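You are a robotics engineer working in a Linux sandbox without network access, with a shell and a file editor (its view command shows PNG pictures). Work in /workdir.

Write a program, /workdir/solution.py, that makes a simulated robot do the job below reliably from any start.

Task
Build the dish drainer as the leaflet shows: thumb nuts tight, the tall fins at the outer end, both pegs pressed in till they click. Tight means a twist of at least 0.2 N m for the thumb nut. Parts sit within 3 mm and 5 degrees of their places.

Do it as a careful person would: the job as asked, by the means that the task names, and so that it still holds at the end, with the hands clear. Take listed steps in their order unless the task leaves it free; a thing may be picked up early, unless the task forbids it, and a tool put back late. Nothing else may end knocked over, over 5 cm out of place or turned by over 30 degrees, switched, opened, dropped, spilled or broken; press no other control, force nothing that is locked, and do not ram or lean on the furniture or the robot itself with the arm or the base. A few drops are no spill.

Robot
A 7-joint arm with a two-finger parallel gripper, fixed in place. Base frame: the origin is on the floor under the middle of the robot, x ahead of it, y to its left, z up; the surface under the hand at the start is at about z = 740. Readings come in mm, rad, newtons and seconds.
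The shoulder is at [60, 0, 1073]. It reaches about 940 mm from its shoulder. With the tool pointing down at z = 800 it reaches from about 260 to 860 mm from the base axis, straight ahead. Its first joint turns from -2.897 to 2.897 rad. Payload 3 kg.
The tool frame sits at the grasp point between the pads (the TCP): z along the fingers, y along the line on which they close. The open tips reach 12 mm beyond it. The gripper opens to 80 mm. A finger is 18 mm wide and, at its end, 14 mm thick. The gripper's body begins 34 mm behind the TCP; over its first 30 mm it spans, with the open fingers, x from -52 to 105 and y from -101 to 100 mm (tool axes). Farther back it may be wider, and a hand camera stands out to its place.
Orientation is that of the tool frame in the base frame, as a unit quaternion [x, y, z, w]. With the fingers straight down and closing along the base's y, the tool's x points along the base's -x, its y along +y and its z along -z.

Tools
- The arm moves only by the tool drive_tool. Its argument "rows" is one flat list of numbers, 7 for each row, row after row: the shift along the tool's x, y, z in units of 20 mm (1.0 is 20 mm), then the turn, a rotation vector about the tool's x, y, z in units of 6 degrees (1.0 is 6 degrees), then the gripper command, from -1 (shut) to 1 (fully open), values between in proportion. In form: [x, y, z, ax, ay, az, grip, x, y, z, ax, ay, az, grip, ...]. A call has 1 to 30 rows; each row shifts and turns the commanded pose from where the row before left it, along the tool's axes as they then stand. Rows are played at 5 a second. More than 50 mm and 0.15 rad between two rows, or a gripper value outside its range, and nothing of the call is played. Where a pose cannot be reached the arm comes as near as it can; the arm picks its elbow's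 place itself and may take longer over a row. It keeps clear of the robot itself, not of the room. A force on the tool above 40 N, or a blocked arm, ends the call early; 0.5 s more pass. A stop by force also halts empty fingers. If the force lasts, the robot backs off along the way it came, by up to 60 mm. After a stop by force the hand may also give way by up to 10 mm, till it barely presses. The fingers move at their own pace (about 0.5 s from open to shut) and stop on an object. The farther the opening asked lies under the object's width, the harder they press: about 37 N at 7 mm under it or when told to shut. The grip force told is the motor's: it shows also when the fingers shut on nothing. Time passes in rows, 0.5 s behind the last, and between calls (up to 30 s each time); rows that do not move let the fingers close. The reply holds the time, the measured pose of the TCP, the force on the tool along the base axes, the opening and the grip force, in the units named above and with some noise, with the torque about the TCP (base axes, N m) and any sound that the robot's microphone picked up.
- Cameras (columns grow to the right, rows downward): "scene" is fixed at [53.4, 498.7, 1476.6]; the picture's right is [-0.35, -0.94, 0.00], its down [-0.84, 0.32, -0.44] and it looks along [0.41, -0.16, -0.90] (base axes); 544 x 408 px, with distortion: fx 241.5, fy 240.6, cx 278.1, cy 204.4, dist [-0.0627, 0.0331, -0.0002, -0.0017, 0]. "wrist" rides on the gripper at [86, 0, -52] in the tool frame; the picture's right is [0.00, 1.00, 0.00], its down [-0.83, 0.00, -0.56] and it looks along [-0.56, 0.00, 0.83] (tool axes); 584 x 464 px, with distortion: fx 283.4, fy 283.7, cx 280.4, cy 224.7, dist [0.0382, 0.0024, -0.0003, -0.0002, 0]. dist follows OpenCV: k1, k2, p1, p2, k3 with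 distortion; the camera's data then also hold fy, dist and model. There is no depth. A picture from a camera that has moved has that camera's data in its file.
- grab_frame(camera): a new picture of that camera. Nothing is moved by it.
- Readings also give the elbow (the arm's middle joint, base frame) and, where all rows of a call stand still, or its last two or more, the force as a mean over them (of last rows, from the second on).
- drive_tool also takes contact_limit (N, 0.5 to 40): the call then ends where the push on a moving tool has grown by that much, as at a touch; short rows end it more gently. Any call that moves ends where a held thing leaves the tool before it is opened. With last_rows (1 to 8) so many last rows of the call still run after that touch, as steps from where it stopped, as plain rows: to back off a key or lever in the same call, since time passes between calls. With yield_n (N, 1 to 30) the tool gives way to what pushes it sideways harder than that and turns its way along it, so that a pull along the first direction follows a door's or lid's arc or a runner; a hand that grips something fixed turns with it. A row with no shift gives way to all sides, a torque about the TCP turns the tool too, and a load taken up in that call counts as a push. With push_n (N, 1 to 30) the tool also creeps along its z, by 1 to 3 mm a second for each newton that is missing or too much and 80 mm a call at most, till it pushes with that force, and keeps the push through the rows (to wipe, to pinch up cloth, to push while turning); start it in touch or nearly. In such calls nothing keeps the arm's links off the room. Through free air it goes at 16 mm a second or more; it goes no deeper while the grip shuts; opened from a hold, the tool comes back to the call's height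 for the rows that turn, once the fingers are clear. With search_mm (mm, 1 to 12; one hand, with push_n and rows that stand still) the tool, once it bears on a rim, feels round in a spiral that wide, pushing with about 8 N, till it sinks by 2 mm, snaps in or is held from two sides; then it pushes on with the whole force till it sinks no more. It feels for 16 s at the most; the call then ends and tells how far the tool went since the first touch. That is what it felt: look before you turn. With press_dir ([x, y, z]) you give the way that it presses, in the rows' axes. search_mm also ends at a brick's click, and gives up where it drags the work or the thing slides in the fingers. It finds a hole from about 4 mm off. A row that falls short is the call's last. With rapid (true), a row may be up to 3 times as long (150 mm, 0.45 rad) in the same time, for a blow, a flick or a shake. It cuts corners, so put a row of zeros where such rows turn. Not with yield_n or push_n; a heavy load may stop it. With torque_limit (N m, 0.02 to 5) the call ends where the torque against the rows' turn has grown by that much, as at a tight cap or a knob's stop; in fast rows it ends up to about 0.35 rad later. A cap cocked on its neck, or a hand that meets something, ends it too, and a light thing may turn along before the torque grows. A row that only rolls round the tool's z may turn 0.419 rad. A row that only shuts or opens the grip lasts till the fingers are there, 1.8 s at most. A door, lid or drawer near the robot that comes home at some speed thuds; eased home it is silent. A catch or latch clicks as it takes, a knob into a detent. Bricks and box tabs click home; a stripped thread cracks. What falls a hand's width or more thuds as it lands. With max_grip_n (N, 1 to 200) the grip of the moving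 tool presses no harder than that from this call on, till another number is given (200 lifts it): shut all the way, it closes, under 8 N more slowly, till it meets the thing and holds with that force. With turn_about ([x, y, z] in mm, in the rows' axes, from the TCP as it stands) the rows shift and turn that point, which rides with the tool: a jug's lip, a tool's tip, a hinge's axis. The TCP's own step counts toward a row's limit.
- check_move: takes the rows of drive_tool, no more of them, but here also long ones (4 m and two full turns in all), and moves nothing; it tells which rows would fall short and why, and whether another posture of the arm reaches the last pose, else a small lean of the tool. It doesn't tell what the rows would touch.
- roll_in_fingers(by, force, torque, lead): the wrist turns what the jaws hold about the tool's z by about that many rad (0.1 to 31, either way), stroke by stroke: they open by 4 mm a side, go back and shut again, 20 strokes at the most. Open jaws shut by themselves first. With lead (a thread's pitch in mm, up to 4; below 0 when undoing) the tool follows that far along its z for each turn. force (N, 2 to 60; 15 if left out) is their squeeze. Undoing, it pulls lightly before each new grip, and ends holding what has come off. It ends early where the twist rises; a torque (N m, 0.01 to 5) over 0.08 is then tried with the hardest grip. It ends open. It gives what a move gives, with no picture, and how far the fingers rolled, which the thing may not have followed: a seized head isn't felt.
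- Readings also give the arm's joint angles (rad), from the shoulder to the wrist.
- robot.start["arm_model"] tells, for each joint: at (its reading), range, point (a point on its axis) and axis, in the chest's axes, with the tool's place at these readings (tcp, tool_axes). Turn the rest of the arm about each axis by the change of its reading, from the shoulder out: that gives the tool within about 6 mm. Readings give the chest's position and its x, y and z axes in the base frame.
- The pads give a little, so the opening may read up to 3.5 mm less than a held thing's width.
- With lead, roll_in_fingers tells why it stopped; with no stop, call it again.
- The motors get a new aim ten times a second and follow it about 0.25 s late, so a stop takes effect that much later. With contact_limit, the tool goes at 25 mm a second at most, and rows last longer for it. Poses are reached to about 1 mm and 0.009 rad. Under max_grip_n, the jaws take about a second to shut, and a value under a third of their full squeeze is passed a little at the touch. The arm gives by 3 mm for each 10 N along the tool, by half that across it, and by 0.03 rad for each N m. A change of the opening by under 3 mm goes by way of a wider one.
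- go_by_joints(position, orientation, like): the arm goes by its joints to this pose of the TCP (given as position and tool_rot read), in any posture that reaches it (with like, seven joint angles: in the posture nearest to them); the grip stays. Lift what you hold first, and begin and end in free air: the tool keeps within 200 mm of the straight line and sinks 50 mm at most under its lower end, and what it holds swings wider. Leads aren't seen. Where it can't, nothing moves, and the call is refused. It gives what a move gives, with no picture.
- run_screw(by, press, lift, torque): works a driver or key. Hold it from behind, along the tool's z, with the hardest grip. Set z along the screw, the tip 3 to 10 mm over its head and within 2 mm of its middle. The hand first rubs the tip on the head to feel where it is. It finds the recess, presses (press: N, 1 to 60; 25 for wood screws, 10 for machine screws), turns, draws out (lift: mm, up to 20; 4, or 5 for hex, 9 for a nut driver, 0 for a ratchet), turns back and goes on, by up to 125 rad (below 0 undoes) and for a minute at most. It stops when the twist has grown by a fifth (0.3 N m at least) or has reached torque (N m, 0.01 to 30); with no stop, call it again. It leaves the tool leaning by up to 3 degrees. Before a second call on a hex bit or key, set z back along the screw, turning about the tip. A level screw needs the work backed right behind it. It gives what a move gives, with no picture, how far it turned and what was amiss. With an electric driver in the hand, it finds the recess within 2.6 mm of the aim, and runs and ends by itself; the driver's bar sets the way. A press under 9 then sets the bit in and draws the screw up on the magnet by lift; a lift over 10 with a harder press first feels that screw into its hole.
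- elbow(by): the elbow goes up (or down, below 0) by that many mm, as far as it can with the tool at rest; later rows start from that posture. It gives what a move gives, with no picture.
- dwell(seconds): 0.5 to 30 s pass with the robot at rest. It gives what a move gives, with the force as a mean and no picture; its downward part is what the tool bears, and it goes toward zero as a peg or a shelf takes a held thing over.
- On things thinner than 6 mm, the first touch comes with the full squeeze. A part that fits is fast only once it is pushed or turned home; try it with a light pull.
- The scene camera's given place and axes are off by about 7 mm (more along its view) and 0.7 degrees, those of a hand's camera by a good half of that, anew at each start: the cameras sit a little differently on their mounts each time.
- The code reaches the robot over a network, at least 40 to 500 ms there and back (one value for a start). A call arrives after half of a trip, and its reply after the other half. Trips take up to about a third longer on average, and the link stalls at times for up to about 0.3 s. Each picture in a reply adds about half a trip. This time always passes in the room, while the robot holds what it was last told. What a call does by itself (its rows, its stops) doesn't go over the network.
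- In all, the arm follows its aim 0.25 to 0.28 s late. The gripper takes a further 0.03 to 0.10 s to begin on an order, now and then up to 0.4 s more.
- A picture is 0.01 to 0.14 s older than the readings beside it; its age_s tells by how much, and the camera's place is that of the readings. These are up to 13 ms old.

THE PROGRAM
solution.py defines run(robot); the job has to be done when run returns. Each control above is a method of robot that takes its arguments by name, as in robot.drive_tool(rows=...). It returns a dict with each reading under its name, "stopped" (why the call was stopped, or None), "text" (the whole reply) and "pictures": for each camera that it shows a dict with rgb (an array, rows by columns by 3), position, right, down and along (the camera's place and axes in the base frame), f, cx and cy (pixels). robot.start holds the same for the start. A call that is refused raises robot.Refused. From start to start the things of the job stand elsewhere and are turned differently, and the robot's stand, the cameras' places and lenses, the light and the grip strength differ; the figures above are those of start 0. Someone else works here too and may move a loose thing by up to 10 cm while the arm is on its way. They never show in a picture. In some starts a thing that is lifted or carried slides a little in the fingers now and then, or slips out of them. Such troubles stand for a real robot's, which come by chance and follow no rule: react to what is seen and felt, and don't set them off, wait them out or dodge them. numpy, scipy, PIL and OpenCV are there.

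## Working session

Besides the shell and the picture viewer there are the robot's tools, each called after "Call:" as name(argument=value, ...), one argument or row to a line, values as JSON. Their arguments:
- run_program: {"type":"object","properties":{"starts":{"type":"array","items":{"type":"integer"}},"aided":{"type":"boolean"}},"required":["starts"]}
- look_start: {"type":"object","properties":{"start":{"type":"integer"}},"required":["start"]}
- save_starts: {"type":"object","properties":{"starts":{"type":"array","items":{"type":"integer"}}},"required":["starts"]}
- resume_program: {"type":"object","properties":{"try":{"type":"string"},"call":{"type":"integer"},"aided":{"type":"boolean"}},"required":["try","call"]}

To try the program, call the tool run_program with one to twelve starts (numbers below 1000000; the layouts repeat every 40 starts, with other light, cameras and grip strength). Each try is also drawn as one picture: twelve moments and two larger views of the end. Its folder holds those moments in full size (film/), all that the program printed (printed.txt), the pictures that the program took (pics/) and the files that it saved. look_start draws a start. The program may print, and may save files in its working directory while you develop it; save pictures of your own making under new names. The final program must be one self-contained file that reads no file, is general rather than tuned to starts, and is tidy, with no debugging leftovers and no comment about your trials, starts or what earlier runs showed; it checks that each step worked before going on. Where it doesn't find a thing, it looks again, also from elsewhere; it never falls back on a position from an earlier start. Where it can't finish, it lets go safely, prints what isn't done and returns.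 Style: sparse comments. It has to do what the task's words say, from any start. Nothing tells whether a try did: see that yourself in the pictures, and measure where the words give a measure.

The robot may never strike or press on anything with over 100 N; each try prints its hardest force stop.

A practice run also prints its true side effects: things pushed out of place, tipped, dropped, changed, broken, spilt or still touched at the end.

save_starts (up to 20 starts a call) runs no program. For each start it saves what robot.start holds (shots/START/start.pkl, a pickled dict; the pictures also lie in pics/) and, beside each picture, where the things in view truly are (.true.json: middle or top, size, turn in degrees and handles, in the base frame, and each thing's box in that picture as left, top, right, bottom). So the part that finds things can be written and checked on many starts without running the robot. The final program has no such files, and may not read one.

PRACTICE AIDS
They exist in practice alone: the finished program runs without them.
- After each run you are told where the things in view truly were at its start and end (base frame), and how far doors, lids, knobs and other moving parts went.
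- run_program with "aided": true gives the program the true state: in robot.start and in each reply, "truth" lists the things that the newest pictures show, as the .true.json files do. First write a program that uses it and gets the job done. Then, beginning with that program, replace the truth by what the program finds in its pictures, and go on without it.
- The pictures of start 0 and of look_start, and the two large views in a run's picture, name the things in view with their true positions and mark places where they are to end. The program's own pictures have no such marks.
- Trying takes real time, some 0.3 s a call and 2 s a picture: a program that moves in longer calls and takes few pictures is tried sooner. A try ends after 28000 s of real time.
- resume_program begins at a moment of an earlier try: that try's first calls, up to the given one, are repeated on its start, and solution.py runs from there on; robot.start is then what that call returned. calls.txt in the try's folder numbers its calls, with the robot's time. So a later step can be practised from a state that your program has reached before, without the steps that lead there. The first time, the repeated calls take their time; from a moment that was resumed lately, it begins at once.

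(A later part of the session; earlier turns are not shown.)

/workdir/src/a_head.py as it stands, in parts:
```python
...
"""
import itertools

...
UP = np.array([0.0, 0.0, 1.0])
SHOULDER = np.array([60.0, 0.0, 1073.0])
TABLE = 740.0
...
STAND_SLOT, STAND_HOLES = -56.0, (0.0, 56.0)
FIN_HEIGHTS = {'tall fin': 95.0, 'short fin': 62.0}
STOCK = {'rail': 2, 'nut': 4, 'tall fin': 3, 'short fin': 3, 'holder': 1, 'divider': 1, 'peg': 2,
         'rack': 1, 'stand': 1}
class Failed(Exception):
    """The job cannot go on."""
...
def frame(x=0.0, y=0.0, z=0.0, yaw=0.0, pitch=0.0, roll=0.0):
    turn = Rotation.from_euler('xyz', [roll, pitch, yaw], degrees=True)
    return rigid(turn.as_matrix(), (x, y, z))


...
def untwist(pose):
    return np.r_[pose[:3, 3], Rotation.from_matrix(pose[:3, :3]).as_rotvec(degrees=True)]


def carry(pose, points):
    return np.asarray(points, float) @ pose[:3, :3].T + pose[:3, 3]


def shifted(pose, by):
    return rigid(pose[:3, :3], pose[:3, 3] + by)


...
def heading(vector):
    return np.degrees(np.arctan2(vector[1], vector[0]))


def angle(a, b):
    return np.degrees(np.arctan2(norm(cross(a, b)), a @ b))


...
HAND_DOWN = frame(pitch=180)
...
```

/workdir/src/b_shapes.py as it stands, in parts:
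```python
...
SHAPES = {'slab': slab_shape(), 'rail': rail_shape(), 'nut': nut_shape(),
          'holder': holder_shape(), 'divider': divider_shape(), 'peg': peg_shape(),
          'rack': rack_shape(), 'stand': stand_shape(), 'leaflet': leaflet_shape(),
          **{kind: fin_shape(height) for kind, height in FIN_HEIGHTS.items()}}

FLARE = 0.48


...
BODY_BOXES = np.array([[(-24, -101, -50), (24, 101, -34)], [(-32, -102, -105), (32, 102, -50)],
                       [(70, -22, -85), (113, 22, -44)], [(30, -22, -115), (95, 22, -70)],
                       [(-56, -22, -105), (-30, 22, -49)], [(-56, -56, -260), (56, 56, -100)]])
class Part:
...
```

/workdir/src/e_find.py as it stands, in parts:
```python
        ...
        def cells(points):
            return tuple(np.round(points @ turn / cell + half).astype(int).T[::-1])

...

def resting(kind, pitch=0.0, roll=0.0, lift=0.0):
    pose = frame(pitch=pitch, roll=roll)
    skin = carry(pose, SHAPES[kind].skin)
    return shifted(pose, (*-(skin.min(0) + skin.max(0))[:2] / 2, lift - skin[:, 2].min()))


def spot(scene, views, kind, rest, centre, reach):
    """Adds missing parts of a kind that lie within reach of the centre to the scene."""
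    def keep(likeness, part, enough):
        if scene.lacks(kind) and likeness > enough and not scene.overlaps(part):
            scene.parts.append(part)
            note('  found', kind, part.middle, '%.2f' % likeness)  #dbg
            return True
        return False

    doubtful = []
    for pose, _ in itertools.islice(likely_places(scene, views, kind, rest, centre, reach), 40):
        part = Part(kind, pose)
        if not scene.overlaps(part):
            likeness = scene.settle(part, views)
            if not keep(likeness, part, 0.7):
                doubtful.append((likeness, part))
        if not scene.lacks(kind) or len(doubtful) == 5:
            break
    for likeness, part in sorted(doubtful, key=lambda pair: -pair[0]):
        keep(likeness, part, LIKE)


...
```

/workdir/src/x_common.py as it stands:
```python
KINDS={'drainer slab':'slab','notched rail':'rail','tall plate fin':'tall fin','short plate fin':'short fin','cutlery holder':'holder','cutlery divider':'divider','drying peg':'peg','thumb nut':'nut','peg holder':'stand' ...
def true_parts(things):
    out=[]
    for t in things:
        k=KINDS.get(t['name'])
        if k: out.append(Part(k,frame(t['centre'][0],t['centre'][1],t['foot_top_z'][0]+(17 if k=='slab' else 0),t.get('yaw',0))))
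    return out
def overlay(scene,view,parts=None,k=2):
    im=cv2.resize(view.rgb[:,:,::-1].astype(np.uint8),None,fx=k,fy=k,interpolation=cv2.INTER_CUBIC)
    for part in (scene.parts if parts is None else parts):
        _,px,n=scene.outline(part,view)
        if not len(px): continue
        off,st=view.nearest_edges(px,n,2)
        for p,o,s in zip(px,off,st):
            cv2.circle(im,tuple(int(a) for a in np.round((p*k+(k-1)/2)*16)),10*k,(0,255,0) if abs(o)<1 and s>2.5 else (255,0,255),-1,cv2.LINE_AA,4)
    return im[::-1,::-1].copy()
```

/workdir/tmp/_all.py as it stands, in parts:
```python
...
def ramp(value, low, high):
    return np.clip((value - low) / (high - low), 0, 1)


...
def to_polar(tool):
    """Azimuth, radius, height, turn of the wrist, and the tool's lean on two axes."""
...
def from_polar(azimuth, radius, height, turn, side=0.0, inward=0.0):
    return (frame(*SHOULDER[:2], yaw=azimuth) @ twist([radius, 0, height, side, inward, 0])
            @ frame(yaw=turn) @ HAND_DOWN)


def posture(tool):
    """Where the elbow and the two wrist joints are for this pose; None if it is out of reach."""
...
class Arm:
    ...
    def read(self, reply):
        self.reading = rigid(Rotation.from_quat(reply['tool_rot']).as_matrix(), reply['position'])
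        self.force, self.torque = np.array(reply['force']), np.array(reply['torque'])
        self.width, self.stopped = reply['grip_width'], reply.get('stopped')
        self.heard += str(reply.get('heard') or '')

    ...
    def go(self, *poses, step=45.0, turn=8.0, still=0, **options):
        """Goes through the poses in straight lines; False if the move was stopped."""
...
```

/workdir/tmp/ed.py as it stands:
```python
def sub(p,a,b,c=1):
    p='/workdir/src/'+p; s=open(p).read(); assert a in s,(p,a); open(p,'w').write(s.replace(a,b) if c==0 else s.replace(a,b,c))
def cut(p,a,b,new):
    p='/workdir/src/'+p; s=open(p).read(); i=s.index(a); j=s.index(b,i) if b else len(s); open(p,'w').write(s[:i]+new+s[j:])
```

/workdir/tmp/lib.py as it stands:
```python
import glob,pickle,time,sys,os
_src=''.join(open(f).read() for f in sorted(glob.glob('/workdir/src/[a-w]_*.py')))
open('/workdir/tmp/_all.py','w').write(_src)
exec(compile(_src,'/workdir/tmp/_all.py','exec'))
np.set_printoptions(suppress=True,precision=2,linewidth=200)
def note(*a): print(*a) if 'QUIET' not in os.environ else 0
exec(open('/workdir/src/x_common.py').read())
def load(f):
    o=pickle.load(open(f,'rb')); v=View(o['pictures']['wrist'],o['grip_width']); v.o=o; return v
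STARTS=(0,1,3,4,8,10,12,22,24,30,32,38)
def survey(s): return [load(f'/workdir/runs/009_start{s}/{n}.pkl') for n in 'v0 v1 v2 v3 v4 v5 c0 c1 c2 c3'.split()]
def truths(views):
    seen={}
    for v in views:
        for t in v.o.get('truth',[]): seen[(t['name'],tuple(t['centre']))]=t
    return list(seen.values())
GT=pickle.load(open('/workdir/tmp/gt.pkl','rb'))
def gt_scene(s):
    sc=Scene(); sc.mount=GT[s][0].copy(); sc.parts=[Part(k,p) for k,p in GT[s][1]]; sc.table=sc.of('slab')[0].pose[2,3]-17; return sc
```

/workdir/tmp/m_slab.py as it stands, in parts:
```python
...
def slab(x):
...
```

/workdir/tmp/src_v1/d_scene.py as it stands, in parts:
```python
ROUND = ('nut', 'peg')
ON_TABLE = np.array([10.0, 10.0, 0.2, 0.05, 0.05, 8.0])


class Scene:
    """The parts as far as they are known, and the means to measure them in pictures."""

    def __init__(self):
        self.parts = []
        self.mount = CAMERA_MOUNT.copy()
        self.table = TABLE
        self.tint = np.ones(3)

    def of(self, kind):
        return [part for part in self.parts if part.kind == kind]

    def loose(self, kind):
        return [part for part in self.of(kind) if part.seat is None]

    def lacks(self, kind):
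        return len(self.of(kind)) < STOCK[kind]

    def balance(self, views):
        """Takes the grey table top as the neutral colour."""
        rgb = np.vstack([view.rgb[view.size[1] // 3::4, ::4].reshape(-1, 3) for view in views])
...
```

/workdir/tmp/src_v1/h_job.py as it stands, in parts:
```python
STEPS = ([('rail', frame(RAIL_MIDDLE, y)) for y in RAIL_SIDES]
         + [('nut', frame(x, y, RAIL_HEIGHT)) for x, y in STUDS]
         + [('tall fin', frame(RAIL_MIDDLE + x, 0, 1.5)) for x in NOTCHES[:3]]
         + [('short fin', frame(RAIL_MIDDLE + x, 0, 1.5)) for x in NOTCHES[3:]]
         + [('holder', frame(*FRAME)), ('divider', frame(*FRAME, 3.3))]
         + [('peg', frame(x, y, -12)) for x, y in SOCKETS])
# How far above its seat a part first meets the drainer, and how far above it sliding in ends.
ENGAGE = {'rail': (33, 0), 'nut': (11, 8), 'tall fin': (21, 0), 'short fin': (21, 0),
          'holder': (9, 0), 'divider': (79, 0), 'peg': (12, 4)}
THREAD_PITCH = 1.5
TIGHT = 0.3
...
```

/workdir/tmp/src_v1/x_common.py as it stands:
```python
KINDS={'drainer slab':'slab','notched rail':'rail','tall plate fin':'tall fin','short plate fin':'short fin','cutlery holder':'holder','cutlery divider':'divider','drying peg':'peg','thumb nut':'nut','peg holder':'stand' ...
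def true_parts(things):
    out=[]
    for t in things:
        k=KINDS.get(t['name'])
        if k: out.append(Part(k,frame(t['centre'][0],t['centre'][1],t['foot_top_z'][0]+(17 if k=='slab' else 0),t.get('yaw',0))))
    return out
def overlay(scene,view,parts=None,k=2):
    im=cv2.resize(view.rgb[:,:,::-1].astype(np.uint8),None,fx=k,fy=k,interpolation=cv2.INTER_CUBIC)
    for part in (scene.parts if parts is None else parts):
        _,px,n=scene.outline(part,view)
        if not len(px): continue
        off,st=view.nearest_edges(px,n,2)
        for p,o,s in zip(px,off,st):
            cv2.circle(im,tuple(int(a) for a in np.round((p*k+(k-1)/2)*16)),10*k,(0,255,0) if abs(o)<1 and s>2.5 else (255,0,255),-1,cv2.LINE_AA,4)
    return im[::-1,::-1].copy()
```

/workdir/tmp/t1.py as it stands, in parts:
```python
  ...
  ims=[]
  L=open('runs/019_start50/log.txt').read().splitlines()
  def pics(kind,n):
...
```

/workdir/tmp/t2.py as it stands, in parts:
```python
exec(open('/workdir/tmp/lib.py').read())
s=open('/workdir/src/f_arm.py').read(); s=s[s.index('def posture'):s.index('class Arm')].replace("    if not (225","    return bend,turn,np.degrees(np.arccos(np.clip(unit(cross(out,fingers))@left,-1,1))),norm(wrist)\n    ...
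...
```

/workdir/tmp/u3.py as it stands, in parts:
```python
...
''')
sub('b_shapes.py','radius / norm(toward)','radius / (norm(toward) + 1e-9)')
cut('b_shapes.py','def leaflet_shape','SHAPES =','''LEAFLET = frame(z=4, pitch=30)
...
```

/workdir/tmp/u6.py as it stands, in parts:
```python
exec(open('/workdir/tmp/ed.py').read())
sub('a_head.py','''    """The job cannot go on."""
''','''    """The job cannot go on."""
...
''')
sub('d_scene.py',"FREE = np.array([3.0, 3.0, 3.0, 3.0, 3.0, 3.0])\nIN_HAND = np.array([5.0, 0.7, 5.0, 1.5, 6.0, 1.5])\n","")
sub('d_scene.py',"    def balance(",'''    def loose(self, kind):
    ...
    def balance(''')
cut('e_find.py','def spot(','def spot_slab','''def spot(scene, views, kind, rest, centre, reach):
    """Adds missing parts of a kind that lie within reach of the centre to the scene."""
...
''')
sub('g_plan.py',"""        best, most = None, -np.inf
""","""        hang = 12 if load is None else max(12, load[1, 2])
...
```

```bash
cd /workdir; cat > src/g_plan.py <<'E'


HEADROOM = 140.0


def gap(points, boxes):
    """The least distance between the points and the boxes; negative if a point is inside."""
    low, high = boxes.min((0, 1)) - 30, boxes.max((0, 1)) + 30
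    for axis in (2, 0, 1):
        points = points[(points[:, axis] > low[axis]) & (points[:, axis] < high[axis])]
    out = abs(points[:, None] - boxes.mean(1)) - (boxes[:, 1] - boxes[:, 0]) / 2
    return (norm(np.maximum(out, 0), axis=2) + np.minimum(out.max(2), 0)).min(initial=30.0)


def lowest(pose, boxes):
    return pose[2, 3] + (boxes * pose[2, :3]).min(1).sum(1).min()


def finger_boxes(opening):
    return np.array([[(-9, side * opening / 2, -36), (9, side * (opening / 2 + 14), 12)] for side in (1, -1)])


def finger_gap(points, opening):
    sideways = abs(points[:, 1]) + FLARE * np.clip(points[:, 2] + 6, -25, 0)
    return gap(np.c_[points[:, 0], sideways, points[:, 2]], finger_boxes(opening)[:1])


def standoff(scene, tool):
    """The pose from which the tool comes in along its own axis."""
    return tool @ frame(z=-np.clip(scene.table + HEADROOM - tool[2, 3], 64, 125))


class Room:
    """The free space around the known parts, leaving out the one that is handled."""

    def __init__(self, scene, without=None):
        self.scene, self.table = scene, scene.table
        self.cloud = np.vstack([np.zeros((0, 3))]
                               + [part.skin for part in scene.parts if part is not without])
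        self.cloud = self.cloud[self.cloud[:, 2] > scene.table + 2]
        self.tall = cKDTree(self.cloud[self.cloud[:, 2] > scene.table + 60])
        self.cells = {}

    def around(self, tool):
        middle = tool[:3, 3] - 90 * tool[:3, 2]
        cell = tuple(np.round(middle / 40))
        if cell not in self.cells:
            self.cells[cell] = self.cloud[norm(self.cloud - 40 * np.array(cell), axis=1) < 230]
        return self.cells[cell]

    def gaps(self, tool, opening, load=None):
        """The room left to the fingers and the load, and to the rest of the hand and the arm."""
        near = lowest(tool, finger_boxes(opening)) - self.table + 2
        far = lowest(tool, BODY_BOXES) - self.table
        joints = posture(tool) if min(near, far) > 0 else None
        if joints is None:
            return -99.0, -99.0
        points = carry(inv(tool), self.around(tool))
        near = min(near, finger_gap(points, opening))
        if load is not None:
            pose, box = tool @ load[0], np.array([[load[1].low, load[1].high]])
            near = min(near, gap(carry(inv(pose), self.cloud), box), lowest(pose, box) - self.table)
        elbow, wrist, hub = joints
        links = np.array([hub, wrist, 0.8 * wrist + 0.2 * elbow, 0.6 * wrist + 0.4 * elbow])
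        arm = min(self.tall.query(links, distance_upper_bound=110)[0].min(), links[:, 2].min() - self.table)
        return near, min(far, gap(points, BODY_BOXES), arm - 70)

    def crowding(self, tool, opening):
        """A cost for the lack of room on the way in to this pose, and for an awkward wrist."""
        cost = 0.0
        for pose in (tool, standoff(self.scene, tool), tool @ frame(z=-40), tool @ frame(z=-16)):
            fingers, body = self.gaps(pose, opening)
            if fingers < 0.3 or body < 3:
                return np.inf
            cost = max(cost, 6 * ramp(fingers, 5, 0) ** 2 + 6 * ramp(body, 22, 0) ** 2)
        return cost + abs(to_polar(tool)[3] - 20) / 400 + angle(tool[:3, 2], -UP) / 25

    def route(self, start, goal, opening, load=None):
        """Poses that swing round the robot, as low as the things on the way allow."""
        a, b = to_polar(start), to_polar(goal)
        level = max(a[2], b[2], self.table + (HEADROOM + 12 if load is None else 0))
        stride, swing = (42, 7.5) if load is None else (26, 6)
        best, most = None, -np.inf
        for extra, radius in sorted(itertools.product(range(0, 351, 25), (900, 680, 560, 440)),
                                    key=lambda way: way[0] - way[1] / 4):
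            stops = [a, a.copy(), b.copy(), b]
            for stop in stops[1:3]:
                stop[1:3] = min(stop[1], radius), level + extra
            poses = []
            for p, q in zip(stops, stops[1:]):
                length = norm((q - p)[:3] * (np.radians(max(p[1], q[1])), 1, 1))
                turn = norm((q - p)[3:] + (q - p)[0] * np.eye(3)[0])
                count = int(np.ceil(max(length / stride, turn / swing)))
                poses += [from_polar(*(p + (q - p) * (i + 1) / count)) for i in range(count)]
            spare = np.inf
            for pose in poses:
                near = min(norm(pose[:3, 3] - end[:3, 3]) for end in (start, goal))
                spare = min(spare, min(self.gaps(pose, opening, load)) - min(20, 2 + near / 4))
                if spare <= most:
                    break
            if spare >= 0:
                return poses or [goal]
            if spare > most:
                best, most = poses, spare
        return best if most > -15 else None

    def sweep(self, tool):
        """A range through which the upright hand may turn here, as wide as there is room for."""
        turns = np.arange(-70.0, 161.0, 5.0)
        room = np.array([self.gaps(from_polar(*to_polar(tool)[:3], turn), 34)[1] for turn in turns])
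        for margin, enough in ((18, 120), (14, 90), (10, 55), (7, 35), (4, 15)):
            ends = np.flatnonzero(np.diff(np.r_[False, room > margin, False])).reshape(-1, 2)
            low, high = max(turns[ends - (0, 1)], key=np.ptp, default=(0, 0))
            if high - low >= enough:
                spare = max(0, high - low - 180) / 2
                return low + spare, high - spare
        raise Failed('there is no room to turn a nut')


class Grip:
    """A way to hold a part: the tool's pose in the part's frame, and the part's width there."""

    def __init__(self, pose, width, play, slant, cost):
        self.pose, self.approach = pose, pose @ frame(roll=slant)
        self.width, self.opening, self.cost = width, width + play, cost


def pinches(kind):
    """Rest, place, heading, width, and the choices of play and slant, of each spot to grip by."""
    square, flat = [(14, 0), (6, 0)], resting(kind, 90)
    leaning = [(8, 0), (3.5, 0), (8, 6), (8, -6), (22, 18), (22, -18), (30, 33), (30, -33)]
    if kind == 'rail':
        return [(resting(kind, 0, roll), (x, 0, 0), 0, 22 if roll == 90 else 20, square + [(16, 20), (16, -20)])
                for roll in (0, 90, 180) for x in (0, 27, -27, 54, -54, 84, -84)]
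    if kind == 'nut':
        return [(resting(kind, pitch), (x, 0, 0), 0, 24.5, square) for pitch in (0, 90, 180) for x in (0, 5, -5)]
    if kind in FIN_HEIGHTS:
        height = FIN_HEIGHTS[kind]
        return [(frame(), (0, y, height - 3 * (height > 80) - y * y / 270), 90, 10, leaning)
                for y in (0, 25, -25)] + [(flat, (0.5 - height / 2, 0, 0), 0, 68.4, [(7.6, 0)])]
    if kind == 'holder':
        return ([(resting(kind, pitch), (x, 0, z), 0, 58, [(18, 0), (8, 0)])
                 for pitch, z in ((0, 70), (90, 88), (180, 70)) for x in (0, 25, -25)]
                + [(frame(), (48.5, y, 74), 90, 3, [(16, 0), (24, 15), (24, -15)]) for y in (0, 8, -8)]
                + [(resting(kind, 0, 90), (x, -37, 28), 90, 3, [(16, 0)]) for x in (48.5, -48.5)])
    if kind == 'divider':
        return [(frame(), (0, 0, 94), 90, 5, [(14, 0)] + leaning[2:])] + [(flat, (43, 0, 0), 0, 50, square)]
    return [(frame(), (0, 0, 112), 0, 16.8, square), (flat, (50, 0, 0), 0, 16.8, square),
            (flat, (30, 0, 0), 0, 15, square)]


@functools.lru_cache(None)
def grips(kind):
    shape, ways = SHAPES[kind], []
    for (rest, (x, y, z), yaw, width, choices), back, pitch in itertools.product(
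            pinches(kind), (0, 180), (0, 12, -12, 24, -24, 36, -36, 48, -48)):
        ground = 3.0 if shape.skin.dot(rest[2, :3]).ptp() > 12 else 1.2
        tip = 12 * np.cos(np.radians(pitch)) + 9 * np.sin(np.radians(abs(pitch)))
        pose = inv(rest) @ frame(x, y, max(z, ground + tip), yaw + back, pitch) @ HAND_DOWN
        own = carry(inv(pose), shape.skin)
        if gap(own, BODY_BOXES) > 4:
            ways += [Grip(pose, width, play, slant,
                          abs(pitch) / 9 + np.hypot(x, y) / 20 + abs(slant) / 4 + 1.5 * (choice > 0))
                     for choice, (play, slant) in enumerate(choices) if finger_gap(own, width + play) > 0.3]
    return ways


class Stop:
    """A pose, on another part or in the room, in which a held part may be let go."""

    def __init__(self, base, pose, engage=0.0, cost=0.0, rest=None):
        self.base, self.pose, self.engage, self.cost = base, pose, engage, cost
        self.rest = pose if rest is None else rest
        self.final = base is not None and base.kind == 'slab'

    def place(self, pose):
        return pose if self.base is None else self.base.pose @ pose


def seat_stops(slab, kind, seat):
    """Ways to reach a seat; a short fin may lean away from a tall one and drop the last bit."""
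    leans = {'short fin': [(0, 0), (3, 0.5), (5, 1.5), (7, 3), (9, 4), (11, 4)], 'divider': [(0, 0), (0, 10)]}
    return [Stop(slab, seat @ frame(z=16 + early, pitch=lean) @ frame(z=-16) @ twin,
                 ENGAGE[kind], lean / 2.5 + early / 5, seat)
            for lean, early in leans.get(kind, [(0, 0)]) for twin in twins(kind)]


def free_patches(room):
    """A few roomy points on the table, within easy reach."""
    grid = np.array([from_polar(azimuth, radius, 0, 0)[:2, 3]
                     for azimuth in range(-60, 121, 2) for radius in range(320, 700, 15)])
    inside = np.array([cv2.pointPolygonTest(room.scene.border, tuple(point), True) for point in grid])
    space, headroom = (cKDTree(cloud[:, :2]).query(grid)[0] for cloud in (room.cloud, room.tall.data))
    merit = np.minimum(space, 60) + 0.3 * np.minimum(headroom, 220) + np.minimum(inside, 35)
    merit[(inside < 10) | (space < 25)] = 0
    for _ in range(5):
        if merit.max() > 0:
            best = grid[merit.argmax()]
            merit[norm(grid - best, axis=1) < 100] = 0
            yield best


def relay_stops(room, kind):
    """Where a part can be set down to be taken with another grip."""
    scene, stops = room.scene, []
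    for stand, twin in itertools.product(scene.of('stand'), twins(kind)):
        if kind == 'peg':
            stops += [Stop(stand, frame(x, 0, 6) @ twin, 12) for x in STAND_HOLES]
        elif kind == 'divider':
            stops.append(Stop(stand, frame(STAND_SLOT, 0, 18) @ twin, 18))
    for holder, twin in itertools.product(scene.loose('holder'), twins(kind)):
        if kind in FIN_HEIGHTS and holder.pose[2, 2] > 0.999:
            stops += [Stop(holder, frame(x, 0, 82) @ twin, cost=2) for x in (-34, 34)]
    for patch, (pitch, roll) in itertools.product(free_patches(room), RESTS[kind]):
        if kind in ('peg', 'divider') and not pitch:
            continue
        # A nut is too low to be turned a full quarter in one grip, and is left to tip the rest.
        for yaw, short in itertools.product(range(0, 360, 30), (0, 17, -17) if kind == 'nut' else (0,)):
            place = frame(*patch, scene.table, yaw)
            stops.append(Stop(None, place @ resting(kind, pitch + short, roll), 0, abs(short) / 4,
                              place @ resting(kind, pitch, roll)))
    free, others = [], {}
    for stop in stops:
        if stop.base not in others:
            others[stop.base] = cKDTree(np.vstack(
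                [part.skin for part in scene.parts if part not in (stop.base, room.without)]))
        skin = carry(stop.place(stop.pose), SHAPES[kind].skin[::5])
        if others[stop.base].query(skin, distance_upper_bound=9)[0].min() > 9:
            free.append(stop)
    return free


class Planner:
    """Chooses the grips, and the relays between them, that bring a part to one of its last stops."""

    def __init__(self, scene, part, last_stops):
        self.room, self.kind, self.last_stops = Room(scene, part), part.kind, last_stops
        self.grips = sorted(grips(part.kind), key=lambda grip: grip.cost)
        self.known = {}

    def remember(self, key, compute):
        if key not in self.known:
            self.known[key] = compute()
        return self.known[key]

    def crowding(self, tool, opening):
        if tool[2, 2] > 0.01 or abs(tool[2, 1]) > 0.6:
            return np.inf
        key = (*np.round(tool[:3].ravel(), 2) + 0.0, opening)
        return self.remember(key, lambda: self.room.crowding(tool, opening))

    def best_grip(self, pose, relays):
        """The least cost of going on from a pose with so many relays, the grip, and the pose to grip."""
        best, poses = (np.inf, None, None), [pose @ twin for twin in twins(self.kind)]
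        for grip in self.grips:
            if grip.cost + 14 * relays >= best[0]:
                break
            if self.known.get((grip, relays)) == np.inf:
                continue
            for twin in poses:
                cost = grip.cost + self.crowding(twin @ grip.approach, grip.opening)
                if cost + 14 * relays < best[0]:
                    cost += self.remember((grip, relays), lambda: self.best_stop(grip.pose, grip, relays)[0])
                    best = min(best, (cost, grip, twin), key=lambda way: way[0])
        return best

    def onward(self, relays):
        """The relay stops from which the part can go on, the least costly first."""
        stops = self.remember('stops', lambda: relay_stops(self.room, self.kind))
        costs = [stop.cost + self.remember((stop.place(stop.rest).tobytes(), relays), lambda: self.best_grip(
            stop.place(stop.rest), relays)[0]) for stop in stops]
        return sorted((way for way in zip(costs, stops) if way[0] < np.inf), key=lambda way: way[0])

    def best_stop(self, hold, grip, relays):
        """The least cost of going on with the part in the hand, and where to take it."""
        if relays:
            ways = self.remember(relays, lambda: self.onward(relays - 1))
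        else:
            ways = [(stop.cost, stop) for stop in self.last_stops]
        best = np.inf, None
        for cost, stop in ways:
            if cost + 3 * relays >= best[0]:
                break
            cost += self.crowding(stop.place(stop.pose) @ hold, release(self.kind, grip, stop))
            best = min(best, (cost, stop), key=lambda way: way[0])
        return best


def release(kind, grip, stop):
    """How far the fingers open at a stop."""
    return min(grip.opening, grip.width + (3.5 if kind in FIN_HEIGHTS and stop.final else 9))
E
cat > tmp/e8.py <<'E'
exec(open('/workdir/tmp/ed.py').read())
sub('a_head.py',"import itertools","import functools\nimport itertools")
sub('g_plan.py',"self.scene, self.table = scene, scene.table","self.scene, self.table, self.without = scene, scene.table, without")
sub('g_plan.py',"shape.skin.dot(rest[2, :3]).ptp()","np.ptp(shape.skin @ rest[2, :3])")
sub('d_scene.py',"ROUND = ('nut', 'peg')\n","")
sub('d_scene.py',"        self.table = TABLE\n","        self.table, self.border = TABLE, None\n")
cut('e_find.py',"def resting","def spot(","")
sub('b_shapes.py',"FLARE = 0.48\n",'''ROUND = ('nut', 'peg')
# Pitch and roll of the ways in which each part can lie.
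RESTS = {kind: [(0, 0), (90, 0), (-90, 0)] for kind in STOCK}
RESTS['nut'] += [(180, 0)]
RESTS['rail'] = RESTS['holder'] = RESTS['nut'] + [(0, 90), (0, -90)]
# How far above its seat a part first meets the drainer.
ENGAGE = {'rail': 33, 'nut': 11, 'tall fin': 21, 'short fin': 21, 'holder': 9, 'divider': 79, 'peg': 12}


def resting(kind, pitch=0.0, roll=0.0, lift=0.0):
    pose = frame(pitch=pitch, roll=roll)
    skin = carry(pose, SHAPES[kind].skin)
    return shifted(pose, (*-(skin.min(0) + skin.max(0))[:2] / 2, lift - skin[:, 2].min()))


@functools.lru_cache(None)
def twins(kind):
    """The turns that leave a part looking the same."""
    turns = [frame(yaw=yaw) for yaw in range(0, 360, 15 if kind in ROUND else 180)]
    return turns + [turn @ frame(z=102, roll=180) for turn in turns if kind == 'divider']


FLARE = 0.48
''')
cut('h_job.py',"# How far above its seat","THREAD_PITCH","")
E
python3 tmp/e8.py; cat > tmp/lay2.py <<'E'
exec(open('/workdir/tmp/lib.py').read()); import json
def layout(s):
    seen={}
    for c in ('scene','wrist'):
        for t in json.load(open(f'/workdir/shots/{s}/pics/000_{c}.true.json'))['things']: seen[(t['name'],tuple(t['centre']))]=t
    sc=Scene(); sc.parts=[p for p in true_parts(seen.values()) if p.kind not in('peg','rack','stand')]; slab=sc.of('slab')[0]
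    fins=sc.of('tall fin')+sc.of('short fin')
    if len(fins)==6: sc.parts.append(Part('rack',frame(*np.mean([f.pose[:2,3] for f in fins],0),740,heading(fins[0].pose[:3,0]))))
    pegs=[p for p in true_parts(seen.values()) if p.kind in('peg','stand')]
    for d in sc.of('divider'):
        if pegs and carry(inv(d.pose),pegs[0].pose[:3,3])[0]<0: d.pose=d.pose@frame(yaw=180)
        sc.parts.append(Part('stand',d.pose@frame(56,0,-18)))
        sc.parts+=[Part('peg',d.pose@frame(x,0,-12)) for x in(56,112)]
    out=slab.pose[:3,1]*np.sign(slab.pose[:2,1]@slab.pose[:2,3])
    sc.parts.append(Part('leaflet',frame(*slab.pose[:2,3],740,heading(out))@frame(130)))
    sc.border=cv2.convexHull(np.vstack([p.skin[:,:2] for p in sc.parts]).astype(np.float32))
    return sc
def logged(f):
    o=pickle.load(open(f,'rb')); sc=Scene(); sc.mount=o['mount']; sc.parts=[Part(k,p) for k,p,s in o['parts']]; sc.table=sc.of('slab')[0].pose[2,3]-17
    sc.border=cv2.convexHull(np.vstack([p.skin[:,:2] for p in sc.parts]).astype(np.float32)); return sc
def scenes(a):
    if a.isdigit(): return layout(int(a))
    if a[0]=='g':
        sc=gt_scene(int(a[1:])); sc.border=cv2.convexHull(np.vstack([p.skin[:,:2] for p in sc.parts]).astype(np.float32)); return sc
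    d=glob.glob(f'/workdir/runs/0[12][0-9]_start{a[1:]}')[-1]; L=open(d+'/log.txt').read(); i=L.index('[p0',L.index(' pick ')); return logged(d+'/'+L[i+1:i+6]+'.pkl')
E
cat > tmp/feas.py <<'E'
exec(open('/workdir/tmp/lay2.py').read())
for a in sys.argv[1:]:
    sc=scenes(a); slab=sc.of('slab')[0]; out=[]; t=time.time()
    for kind,seat in STEPS:
        if not sc.loose(kind): out.append('?'); continue
        for relays in range(2):
            c,g,_,p=min([(*Planner(sc,p,seat_stops(slab,kind,seat)).best_grip(p.pose,relays),p) for p in sc.loose(kind)],key=lambda o:o[0])
            if g: break
        tag='RELAY'*relays
        if kind=='nut':
            try: tag+='<%d>'%np.ptp(Room(sc,p).sweep(slab.pose@seat@grips('nut')[0].pose))
            except Failed: tag+='<NONE>'
        out.append('%s%.0f%s'%(kind[0],c,tag)); p.seat=seat; p.pose=slab.pose@seat
    print(a,' '.join(out),'%.0fs'%(time.time()-t),flush=True)
E
export OMP_NUM_THREADS=1; python3 - <<'E'
exec(open('/workdir/tmp/lib.py').read())
for k in STOCK:
    if k in ENGAGE: t=time.time(); print(k,len(grips(k)),'%.1f'%(time.time()-t))
E
(timeout 500 python3 tmp/feas.py r44 r45 r46 r47 r48 r49 > tmp/o1.txt 2>&1 &  timeout 500 python3 tmp/feas.py r50 r51 r52 r53 r54 r55 > tmp/o2.txt 2>&1; wait); cat tmp/o1.txt tmp/o2.txt
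```

```text
rail 928 0.3
nut 324 0.0
tall fin 391 0.1
short fin 410 0.1
holder 374 0.2
divider 156 0.0
peg 94 0.0
r44 r1 r1 n0<180> n0<120> n0<180> n0<180> t0 t4 t10 s7 s6 s8 h0 d1 p0 p0 5s
r45 r1 r1 n0<180> n0<145> n1<180> n1<180> t0 t4 t4 s7 s5 s5 h0 d1 p0 p0 5s
r46 r1 r1 n0<180> n0<115> n0<180> n1<180> t0 t4 t4 s7 s6 s5 h2 d1 p0 p0 5s
r47 r1 r3 n0<145> n0<180> n0<180> n0<180> t0 t4 t7 s7 s6 s5 h1 d1 p0 p0 5s
r48 r1 r6 n0<110> n0<95> n0<180> n2<180> t0 t3 t3 s7 s5 s6 h9 d1 p0 p0 6s
r49 r1 r1 n0<125> n0<180> n0<180> n0<180> t0 t3 t3 s7 s5 s5 h7 d1 p0 p0 4s
r50 r1 r3 n0<180> n0<140> n0<180> n0<180> t0 t4 t4 s7 s6 s5 h1 d1 p0 p0 5s
r51 r1 r4 n0<125> n1<100> n0<180> n0<180> t0 t4 t4 s7 s6 s5 h3 d1 p0 p0 5s
r52 r1 r5 n0<100> n0<100> n1<180> n11<180> t0 t4 t4 s7 s5 s8 h0 d1 p0 p0 8s
r53 r1 r3 n0<180> n0<180> n0<180> n1<125> t0 t4 t4 s7 s6 s5 h0 d0 p0 p0 5s
r54 r1 r3 n0<180> n0<180> n0<180> n1<180> t0 t4 t4 s7 s6 s5 h0 d1 p0 p0 5s
r55 r3 r1 n0<115> n0<180> n1<125> n3<180> t0 t3 t4 s7 s5 s5 h2 d1 p0 p0 8s
```

```bash
cd /workdir; export OMP_NUM_THREADS=1; (timeout 550 python3 tmp/feas.py $(seq 0 19) g0 g1 g3 g4 g8 g10 > tmp/o1.txt 2>&1 &  timeout 550 python3 tmp/feas.py $(seq 20 39) g12 g22 g24 g30 g32 g38 > tmp/o2.txt 2>&1; wait); cat tmp/o1.txt tmp/o2.txt | grep -E 'RELAY|inf|NONE|[a-z][1-9][0-9]|<[0-9][0-9]>|Error' | sed 's/<180>//g'
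```

```text
0 r2 r4 n0 n0<35> n0 n2 t0 t4 t5 s7 s6 s5 h0 d1 p0 p0 6s
1 r1 r2 n0<100> n0<90> n1 n3 t0 t3 t4 s7 s5 s9 h2 d1 p0 p0 9s
4 r1 r2 n0 n0<120> n0 n0 t0 t4 t10 s7 s6 s8 h0 d1 p0 p0 5s
8 r1 r6 n0<110> n0<95> n0 n2 t0 t3 t3 s7 s5 s6 h10 d0 p0 p0 6s
9 r1 r2 n0<125> n0<125> n0 n0 t0 t3 t4 s7 s5 s5 h12 d1 p0 p0 5s
12 r1 rinfRELAY n0<95> n0<100> n1 ninfRELAY t0 t4 t4 s7 s5 s8 h0 d1 p0 p0 7s
18 r2 r1 n0 n0<20> n0 n0 t0 t4 t4 s7 s6 s5 h0 d1 p0 p0 5s
19 r1 r2 n0<125> n0<90> n0 n0 t0 t3 t3 s7 s5 s7 h11 d1 p0 p0 5s
g0 r1 r4 n0 n0<35> n0 n0 t0 t4 t5 s7 s6 s5 h0 d1 p0 ? 4s
g1 r1 r1 n0<100> n0<95> n1 n3 t0 t3 t4 s7 s5 s8 h2 d1 p0 ? 8s
g4 r1 r1 n0 n0 n0 n0 t0 t4 t10 s7 s6 s8 h0 d1 p0 ? 4s
g8 r1 r6 n0<110> n0<95> n0 n0 t0 t3 t3 s7 s5 s6 h9 d0 p0 ? 4s
g10 r1 r1 n0 n0 n0 n0 t0 t4 t4 s7 s5 s5 h1 d1 p0 p0 4s
22 r1 r2 n0<100> n0<95> n0 n6 t0 t4 t4 s7 s5 s8 h2 d1 p0 p0 10s
26 r1 r2 n0<115> n0<95> n1 n2 t0 t4 t4 s7 s6 s7 h0 d1 p0 p0 7s
27 r2 r4 n0 n0<35> n0 n3 t0 t4 t4 s7 s5 s5 h0 d1 p0 p0 6s
30 r1 r5 n0<105> n0<80> n0 ? t0 t4 t5 s7 s5 s10 hinfRELAY d1 p0 p2 4s
37 r1 r4 n0 n0<100> n0 n1 t0 t4 t4 s7 s5 s5 h13 d1 p0 p0 6s
g12 r1 r5 n0<100> n0<100> n1 n6 t0 t4 t4 s7 s5 s8 h0 d1 p0 ? 7s
g22 r1 r1 n0<100> n0<95> n0 n6 t0 t4 t4 s7 s5 s8 h2 d1 p0 ? 8s
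g24 r1 r6 n0 n0 n0 n0 t0 t4 t4 s7 s6 s5 h0 d1 p0 ? 4s
g30 r1 r5 n0<105> n0<80> n0 n0 t0 t4 t5 s7 s5 s10 hinfRELAY d1 p0 p2 4s
g32 r1 r5 n0 n0 n0 n0 t0 t4 t4 s7 s6 s5 h2 d0 p0 p0 4s
g38 r1 r8 n0 n0 n0 n3 t0 t4 t5 s7 s5 s5 h0 d0 p0 ? 7s
```

```bash
cd /workdir; export OMP_NUM_THREADS=1; cat > tmp/t3.py <<'E'
exec(open('/workdir/tmp/lay2.py').read())
sc=scenes('g30'); h=sc.of('holder')[0]; print(to_polar(h.pose@HAND_DOWN))
for kind,seat in STEPS[:12]:
    p=sc.loose(kind)[0]; p.seat=seat; p.pose=sc.of('slab')[0].pose@seat
for p in sc.parts: print(p.kind,carry(inv(h.pose),p.middle).round())
r=Room(sc,h); res=[]
for g in grips('holder'):
    for t in twins('holder'):
        T=h.pose@t@g.approach
        if posture(T) is not None and T[2,2]<0: res.append((min(r.gaps(T,g.opening)),r.gaps(T,g.opening),r.gaps(standoff(sc,T),g.opening),to_polar(T)[1:].round(),g.width))
for x in sorted(res,key=lambda x:-x[0])[:6]: print(x)
print(len(res))
E
python3 tmp/t3.py; python3 - <<'E'
import cv2,numpy as np
ims=[cv2.imread(f'/workdir/shots/{s}/pics/000_scene.png') for s in (30,18)]
ims[0]=cv2.resize(ims[0][100:260,140:380],(816,544),interpolation=cv2.INTER_CUBIC); ims[1]=cv2.resize(ims[1],(725,544))
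cv2.imwrite('/workdir/tmp/o1.png',np.hstack(ims))
E
```

```text
[ 20.2  865.46 739.99 -57.95   0.    -0.  ]
slab [-363.  -80.   25.]
rail [-441. -114.   28.]
rail [-428.  -25.   28.]
tall fin [-501.  -60.   66.]
tall fin [-474.  -64.   66.]
tall fin [-448.  -68.   66.]
short fin [-421.  -71.   50.]
short fin [-394.  -75.   50.]
short fin [-367.  -79.   50.]
holder [ 0.  0. 41.]
divider [ -43. -128.   69.]
nut [-544.  -99.   47.]
nut [-531.  -10.   47.]
nut [-338. -129.   47.]
peg [  11. -119.   68.]
peg [  66. -109.   68.]
nut [-325.  -40.   47.]
(np.float64(-8.153276241499839), (np.float64(30.0), np.float64(-8.153276241499839)), (np.float64(30.0), np.float64(16.715601425234347)), array([841., 814.,  26.,  -2., -28.]), 3)
(np.float64(-8.264470728964625), (np.float64(30.0), np.float64(-8.264470728964625)), (np.float64(30.0), np.float64(30.0)), array([841., 814.,  28.,  -7., -18.]), 3)
(np.float64(-8.348879287165346), (np.float64(30.0), np.float64(-8.348879287165346)), (np.float64(30.0), np.float64(30.0)), array([848., 814.,  27.,  -8., -18.]), 3)
(np.float64(-8.374653969054151), (np.float64(30.0), np.float64(-8.374653969054151)), (np.float64(30.0), np.float64(10.826432730677256)), array([834., 814.,  25.,   3., -38.]), 3)
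(np.float64(-8.459631445783543), (np.float64(30.0), np.float64(-8.459631445783543)), (np.float64(30.0), np.float64(15.838570427764623)), array([848., 814.,  26.,  -2., -28.]), 3)
(np.float64(-8.605714275508603), (np.float64(30.0), np.float64(-8.605714275508603)), (np.float64(30.0), np.float64(17.764904430636065)), array([834., 814.,  26.,  -2., -28.]), 3)
29
```

View /workdir/tmp/o1.png

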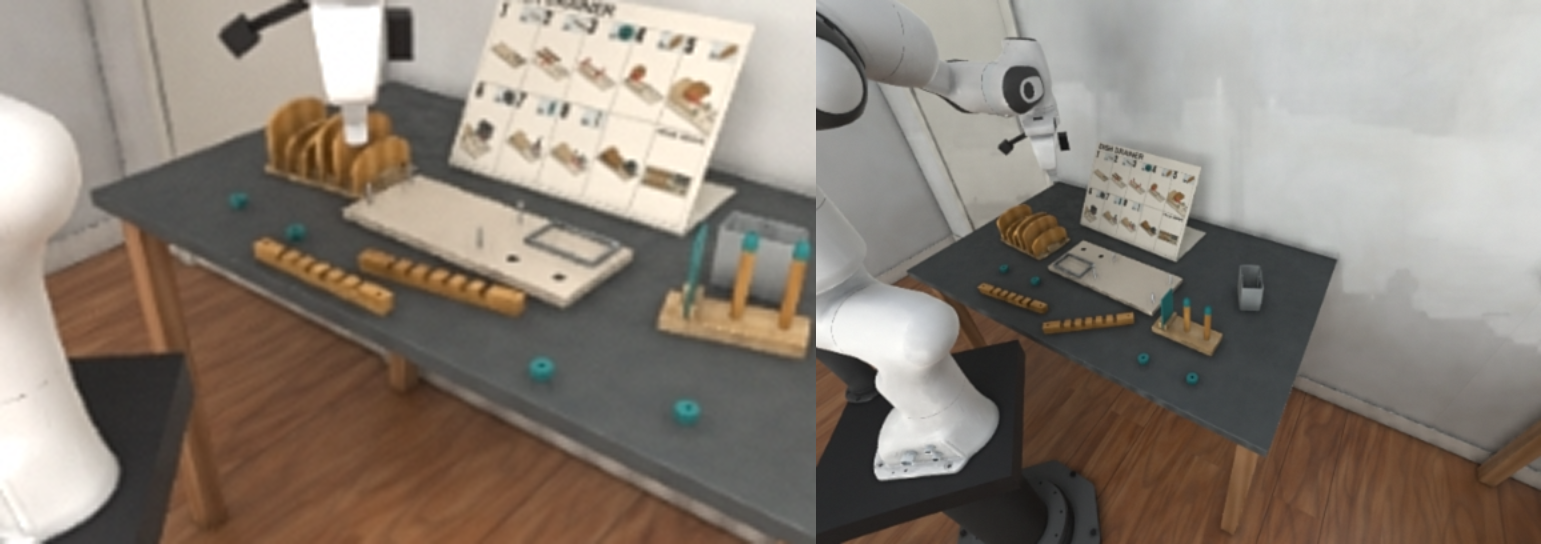

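```bash
cd /workdir; export OMP_NUM_THREADS=1; cat >> tmp/t3.py <<'E'
print()
for name,sc in (('g30',sc),('30',scenes('30'))):
  h=sc.of('holder')[0]
  if name=='30':
    for kind,seat in STEPS[:12]:
        if sc.loose(kind): p=sc.loose(kind)[0]; p.seat=seat; p.pose=sc.of('slab')[0].pose@seat
    print([(p.kind,carry(inv(h.pose),p.pose[:3,3]).round()) for p in sc.parts if p.kind in('leaflet','divider','peg')], carry(inv(h.pose),SHOULDER))
  r=Room(sc,h); res=[]
  for x,y,yaw in [(x,y,90) for x in(-48.5,48.5) for y in(0,8,-8,-12)]+[(x,-27.5,0) for x in(-28,-20,20,28)]:
   for z in (74,80):
    for back in (0,180):
     for pitch in range(-48,49,6):
      for sl in (0,10,-10,20,-20):
        T=h.pose@frame(x,y,z,yaw+back,pitch)@HAND_DOWN@frame(roll=sl)
        if posture(T) is not None: res.append((min(r.gaps(T,19)),(x,y,z,yaw+back,pitch,sl),[round(gap(carry(inv(T),r.cloud),b[None])) for b in BODY_BOXES],to_polar(T)[1:].round()))
  for x in sorted(res,key=lambda x:-x[0])[:7]: print(x)
E
python3 tmp/t3.py | tail -17
```

```text
29

(np.float64(-3.438492734847955), (-48.5, -12, 80, 90, -6, 20), [30, 30, -3, 23, 30, 30], array([830., 820.,  29., -15., -15.]))
(np.float64(-3.6002460088105863), (-48.5, -8, 80, 90, -6, 20), [30, 30, -4, 23, 30, 30], array([834., 820.,  28., -15., -15.]))
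(np.float64(-3.9687707789060056), (-48.5, -12, 80, 90, -36, 20), [30, 18, -4, 2, 30, 13], array([830., 820.,  23.,  -1., -40.]))
(np.float64(-4.0658211719908195), (-48.5, -12, 74, 90, -6, 20), [30, 30, -4, 17, 30, 30], array([830., 814.,  29., -15., -15.]))
(np.float64(-4.149911193340785), (-48.5, -12, 80, 90, -30, 20), [30, 26, -4, 3, 30, 23], array([830., 820.,  24.,  -4., -35.]))
(np.float64(-4.1548977851518885), (-48.5, 0, 80, 90, -6, 20), [30, 30, -4, 22, 30, 30], array([841., 820.,  28., -15., -15.]))
(np.float64(-4.2377356425412245), (-48.5, 8, 80, 90, -24, 20), [30, 30, -4, 2, 30, 30], array([848., 820.,  25.,  -7., -30.]))
[('divider', array([ -40., -128.,   18.])), ('peg', array([  15., -117.,    6.])), ('peg', array([  69., -107.,    6.])), ('leaflet', array([-345.,   43.,    0.]))] [-441.95 -741.34  333.  ]
(np.float64(-2.291937392750242), (-48.5, -12, 80, 90, -6, 20), [30, 30, -2, 24, 30, 30], array([829., 820.,  27., -15., -15.]))
(np.float64(-2.6848358951291402), (-48.5, -8, 80, 90, -6, 20), [30, 30, -3, 23, 30, 30], array([832., 820.,  27., -15., -15.]))
(np.float64(-2.690859928469706), (-48.5, -8, 74, 90, -24, 20), [30, 30, -3, 4, 30, 27], array([832., 814.,  24.,  -7., -30.]))
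(np.float64(-2.7229522796943684), (-48.5, -8, 74, 90, -30, 20), [30, 27, -3, 4, 30, 18], array([832., 814.,  23.,  -5., -35.]))
(np.float64(-2.769902922628262), (-48.5, 8, 74, 90, -12, 20), [25, 30, -3, 8, 30, 30], array([846., 814.,  26., -12., -20.]))
(np.float64(-2.7935483510610766), (-48.5, 0, 74, 90, -30, 20), [30, 30, -3, 4, 30, 18], array([839., 814.,  23.,  -5., -35.]))
(np.float64(-2.864144422427671), (-48.5, 8, 74, 90, -30, 20), [30, 30, -3, 4, 30, 21], array([846., 814.,  22.,  -5., -35.]))
```

```bash
cd /workdir; export OMP_NUM_THREADS=1; cat > tmp/e8.py <<'E'
exec(open('/workdir/tmp/ed.py').read())
cut('g_plan.py',"class Grip:","class Stop:",'''class Grip:
    """A way to hold a part. The tool may come in askew: the closing fingers then turn the part."""

    def __init__(self, pose, approach, width, opening, cost):
        self.pose, self.approach = pose, approach
        self.width, self.opening, self.cost = width, opening, cost


def pinches(kind):
    """Each spot to grip by: the part's rest, the place, heading and width, and the ways to come in.

    A way is the play of the fingers, and the angles by which they lean and are turned.
    """
    def leaning(play, slant):
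        return [(play, slant, 0), (play, -slant, 0)]

    square, flat = [(14, 0, 0), (6, 0, 0)], resting(kind, 90)
    plate = leaning(8, 6) + leaning(22, 18) + leaning(30, 33)
    if kind == 'rail':
        return [(resting(kind, 0, roll), (x, 0, 0), 0, 22 if roll == 90 else 20, square + leaning(16, 20))
                for roll in (0, 90, 180) for x in (0, 27, -27, 54, -54, 84, -84)]
    if kind == 'nut':
        return [(resting(kind, pitch), (x, 0, 0), 0, 24.5, square) for pitch in (0, 90, 180) for x in (0, 5, -5)]
    if kind in FIN_HEIGHTS:
        height = FIN_HEIGHTS[kind]
        return [(frame(), (0, y, height - 3 * (height > 80) - y * y / 270), 90, 10, [(8, 0, 0), (3.5, 0, 0)] + plate)
                for y in (0, 25, -25)] + [(flat, (0.5 - height / 2, 0, 0), 0, 68.4, [(7.6, 0, 0)])]
    if kind == 'holder':
        wall = [(16, 0, 0), (24, 0, 26), (24, 0, -26)] + leaning(24, 15)
        return ([(resting(kind, pitch), (x, 0, z), 0, 58, [(18, 0, 0), (8, 0, 0)])
                 for pitch, z in ((0, 70), (90, 88), (180, 70)) for x in (0, 25, -25)]
                + [(frame(), (48.5, y, 74), 90, 3, wall) for y in (0, 8, -8)]
                + [(resting(kind, 0, 90), (x, -37, 28), 90, 3, wall[:1]) for x in (48.5, -48.5)])
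    if kind == 'divider':
        return [(frame(), (0, 0, 94), 90, 5, square + plate), (flat, (43, 0, 0), 0, 50, square)]
    return [(frame(), (0, 0, 112), 0, 16.8, square + leaning(20, 20)),
            (flat, (50, 0, 0), 0, 16.8, square), (flat, (30, 0, 0), 0, 15, square)]


@functools.lru_cache(None)
def grips(kind):
    skin, found = SHAPES[kind].skin, []
    for (rest, (x, y, z), yaw, width, ways), back, pitch in itertools.product(
            pinches(kind), (0, 180), (0, 12, -12, 24, -24, 36, -36, 48, -48)):
        ground = 3.0 if np.ptp(skin @ rest[2, :3]) > 12 else 1.2
        tips = 12 * np.cos(np.radians(pitch)) + 9 * np.sin(np.radians(abs(pitch)))
        spot, tool = inv(rest) @ frame(x, y, max(z, ground + tips), yaw + back), frame(pitch=pitch) @ HAND_DOWN
        if gap(carry(inv(spot @ tool), skin), BODY_BOXES) < 4:
            continue
        for rank, (play, slant, turn) in enumerate(ways):
            approach = spot @ frame(yaw=turn) @ tool @ frame(roll=slant)
            cost = abs(pitch) / 9 + np.hypot(x, y) / 20 + abs(slant + turn) / 4 + 1.5 * (rank > 0)
            if finger_gap(carry(inv(approach), skin), width + play) > 0.3:
                found.append(Grip(spot @ tool, approach, width, width + play, cost))
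    return found


''')
E
python3 tmp/e8.py; python3 - <<'E'
exec(open('/workdir/tmp/lib.py').read())
import collections
for k in ENGAGE: print(k,len(grips(k)),sorted(collections.Counter((round(g.width),round(angle(g.pose[:3,2],g.approach[:3,2]))) for g in grips(k)).items()))
print([(untwist(g.pose)[:3].round(),round(angle(g.pose[:3,2],-UP))) for g in grips('holder') if g.width==3 and g.pose[2,3]>77])
print([(round(angle(g.pose[:3,2],-UP))) for g in grips('tall fin') if g.width>60])
E
python3 tmp/feas.py 30 g30 37 9 8 19
```

```text
rail 928 [((20, 0), 296), ((20, 20), 296), ((22, 0), 168), ((22, 20), 168)]
nut 324 [((24, 0), 324)]
tall fin 391 [((10, 0), 96), ((10, 6), 96), ((10, 18), 96), ((10, 33), 96), ((68, 0), 7)]
short fin 410 [((10, 0), 100), ((10, 6), 100), ((10, 18), 100), ((10, 33), 100), ((68, 0), 10)]
holder 434 [((3, 0), 62), ((3, 5), 16), ((3, 10), 16), ((3, 15), 104), ((3, 19), 8), ((58, 0), 228)]
divider 174 [((5, 0), 36), ((5, 6), 36), ((5, 18), 36), ((5, 33), 36), ((50, 0), 30)]
peg 130 [((15, 0), 30), ((17, 0), 64), ((17, 20), 36)]
[(array([48., -1., 78.]), 54), (array([48., -1., 78.]), 42), (array([48., -1., 78.]), 54), (array([48., -1., 78.]), 42), (array([-48.,  -1.,  78.]), 54), (array([-48.,  -1.,  78.]), 42), (array([-48.,  -1.,  78.]), 54), (array([-48.,  -1.,  78.]), 42)]
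[90, 78, 66, 54, 90, 78, 66]
30 r1 r5 n0<105> n0<80> n0<180> ? t0 t4 t5 s7 s5 s10 h15 d1 p0 p2 5s
g30 r1 r5 n0<105> n0<80> n0<180> n0<180> t0 t4 t5 s7 s5 s10 h15 d1 p0 p2 4s
37 r1 r4 n0<180> n0<100> n0<180> n1<180> t0 t4 t4 s7 s5 s5 h13 d1 p0 p0 5s
9 r1 r2 n0<125> n0<125> n0<180> n0<180> t0 t3 t4 s7 s5 s5 h12 d1 p0 p0 4s
8 r1 r6 n0<110> n0<95> n0<180> n2<180> t0 t3 t3 s7 s5 s6 h10 d0 p0 p0 6s
19 r1 r2 n0<125> n0<90> n0<180> n0<180> t0 t3 t3 s7 s5 s7 h11 d1 p0 p0 5s
```

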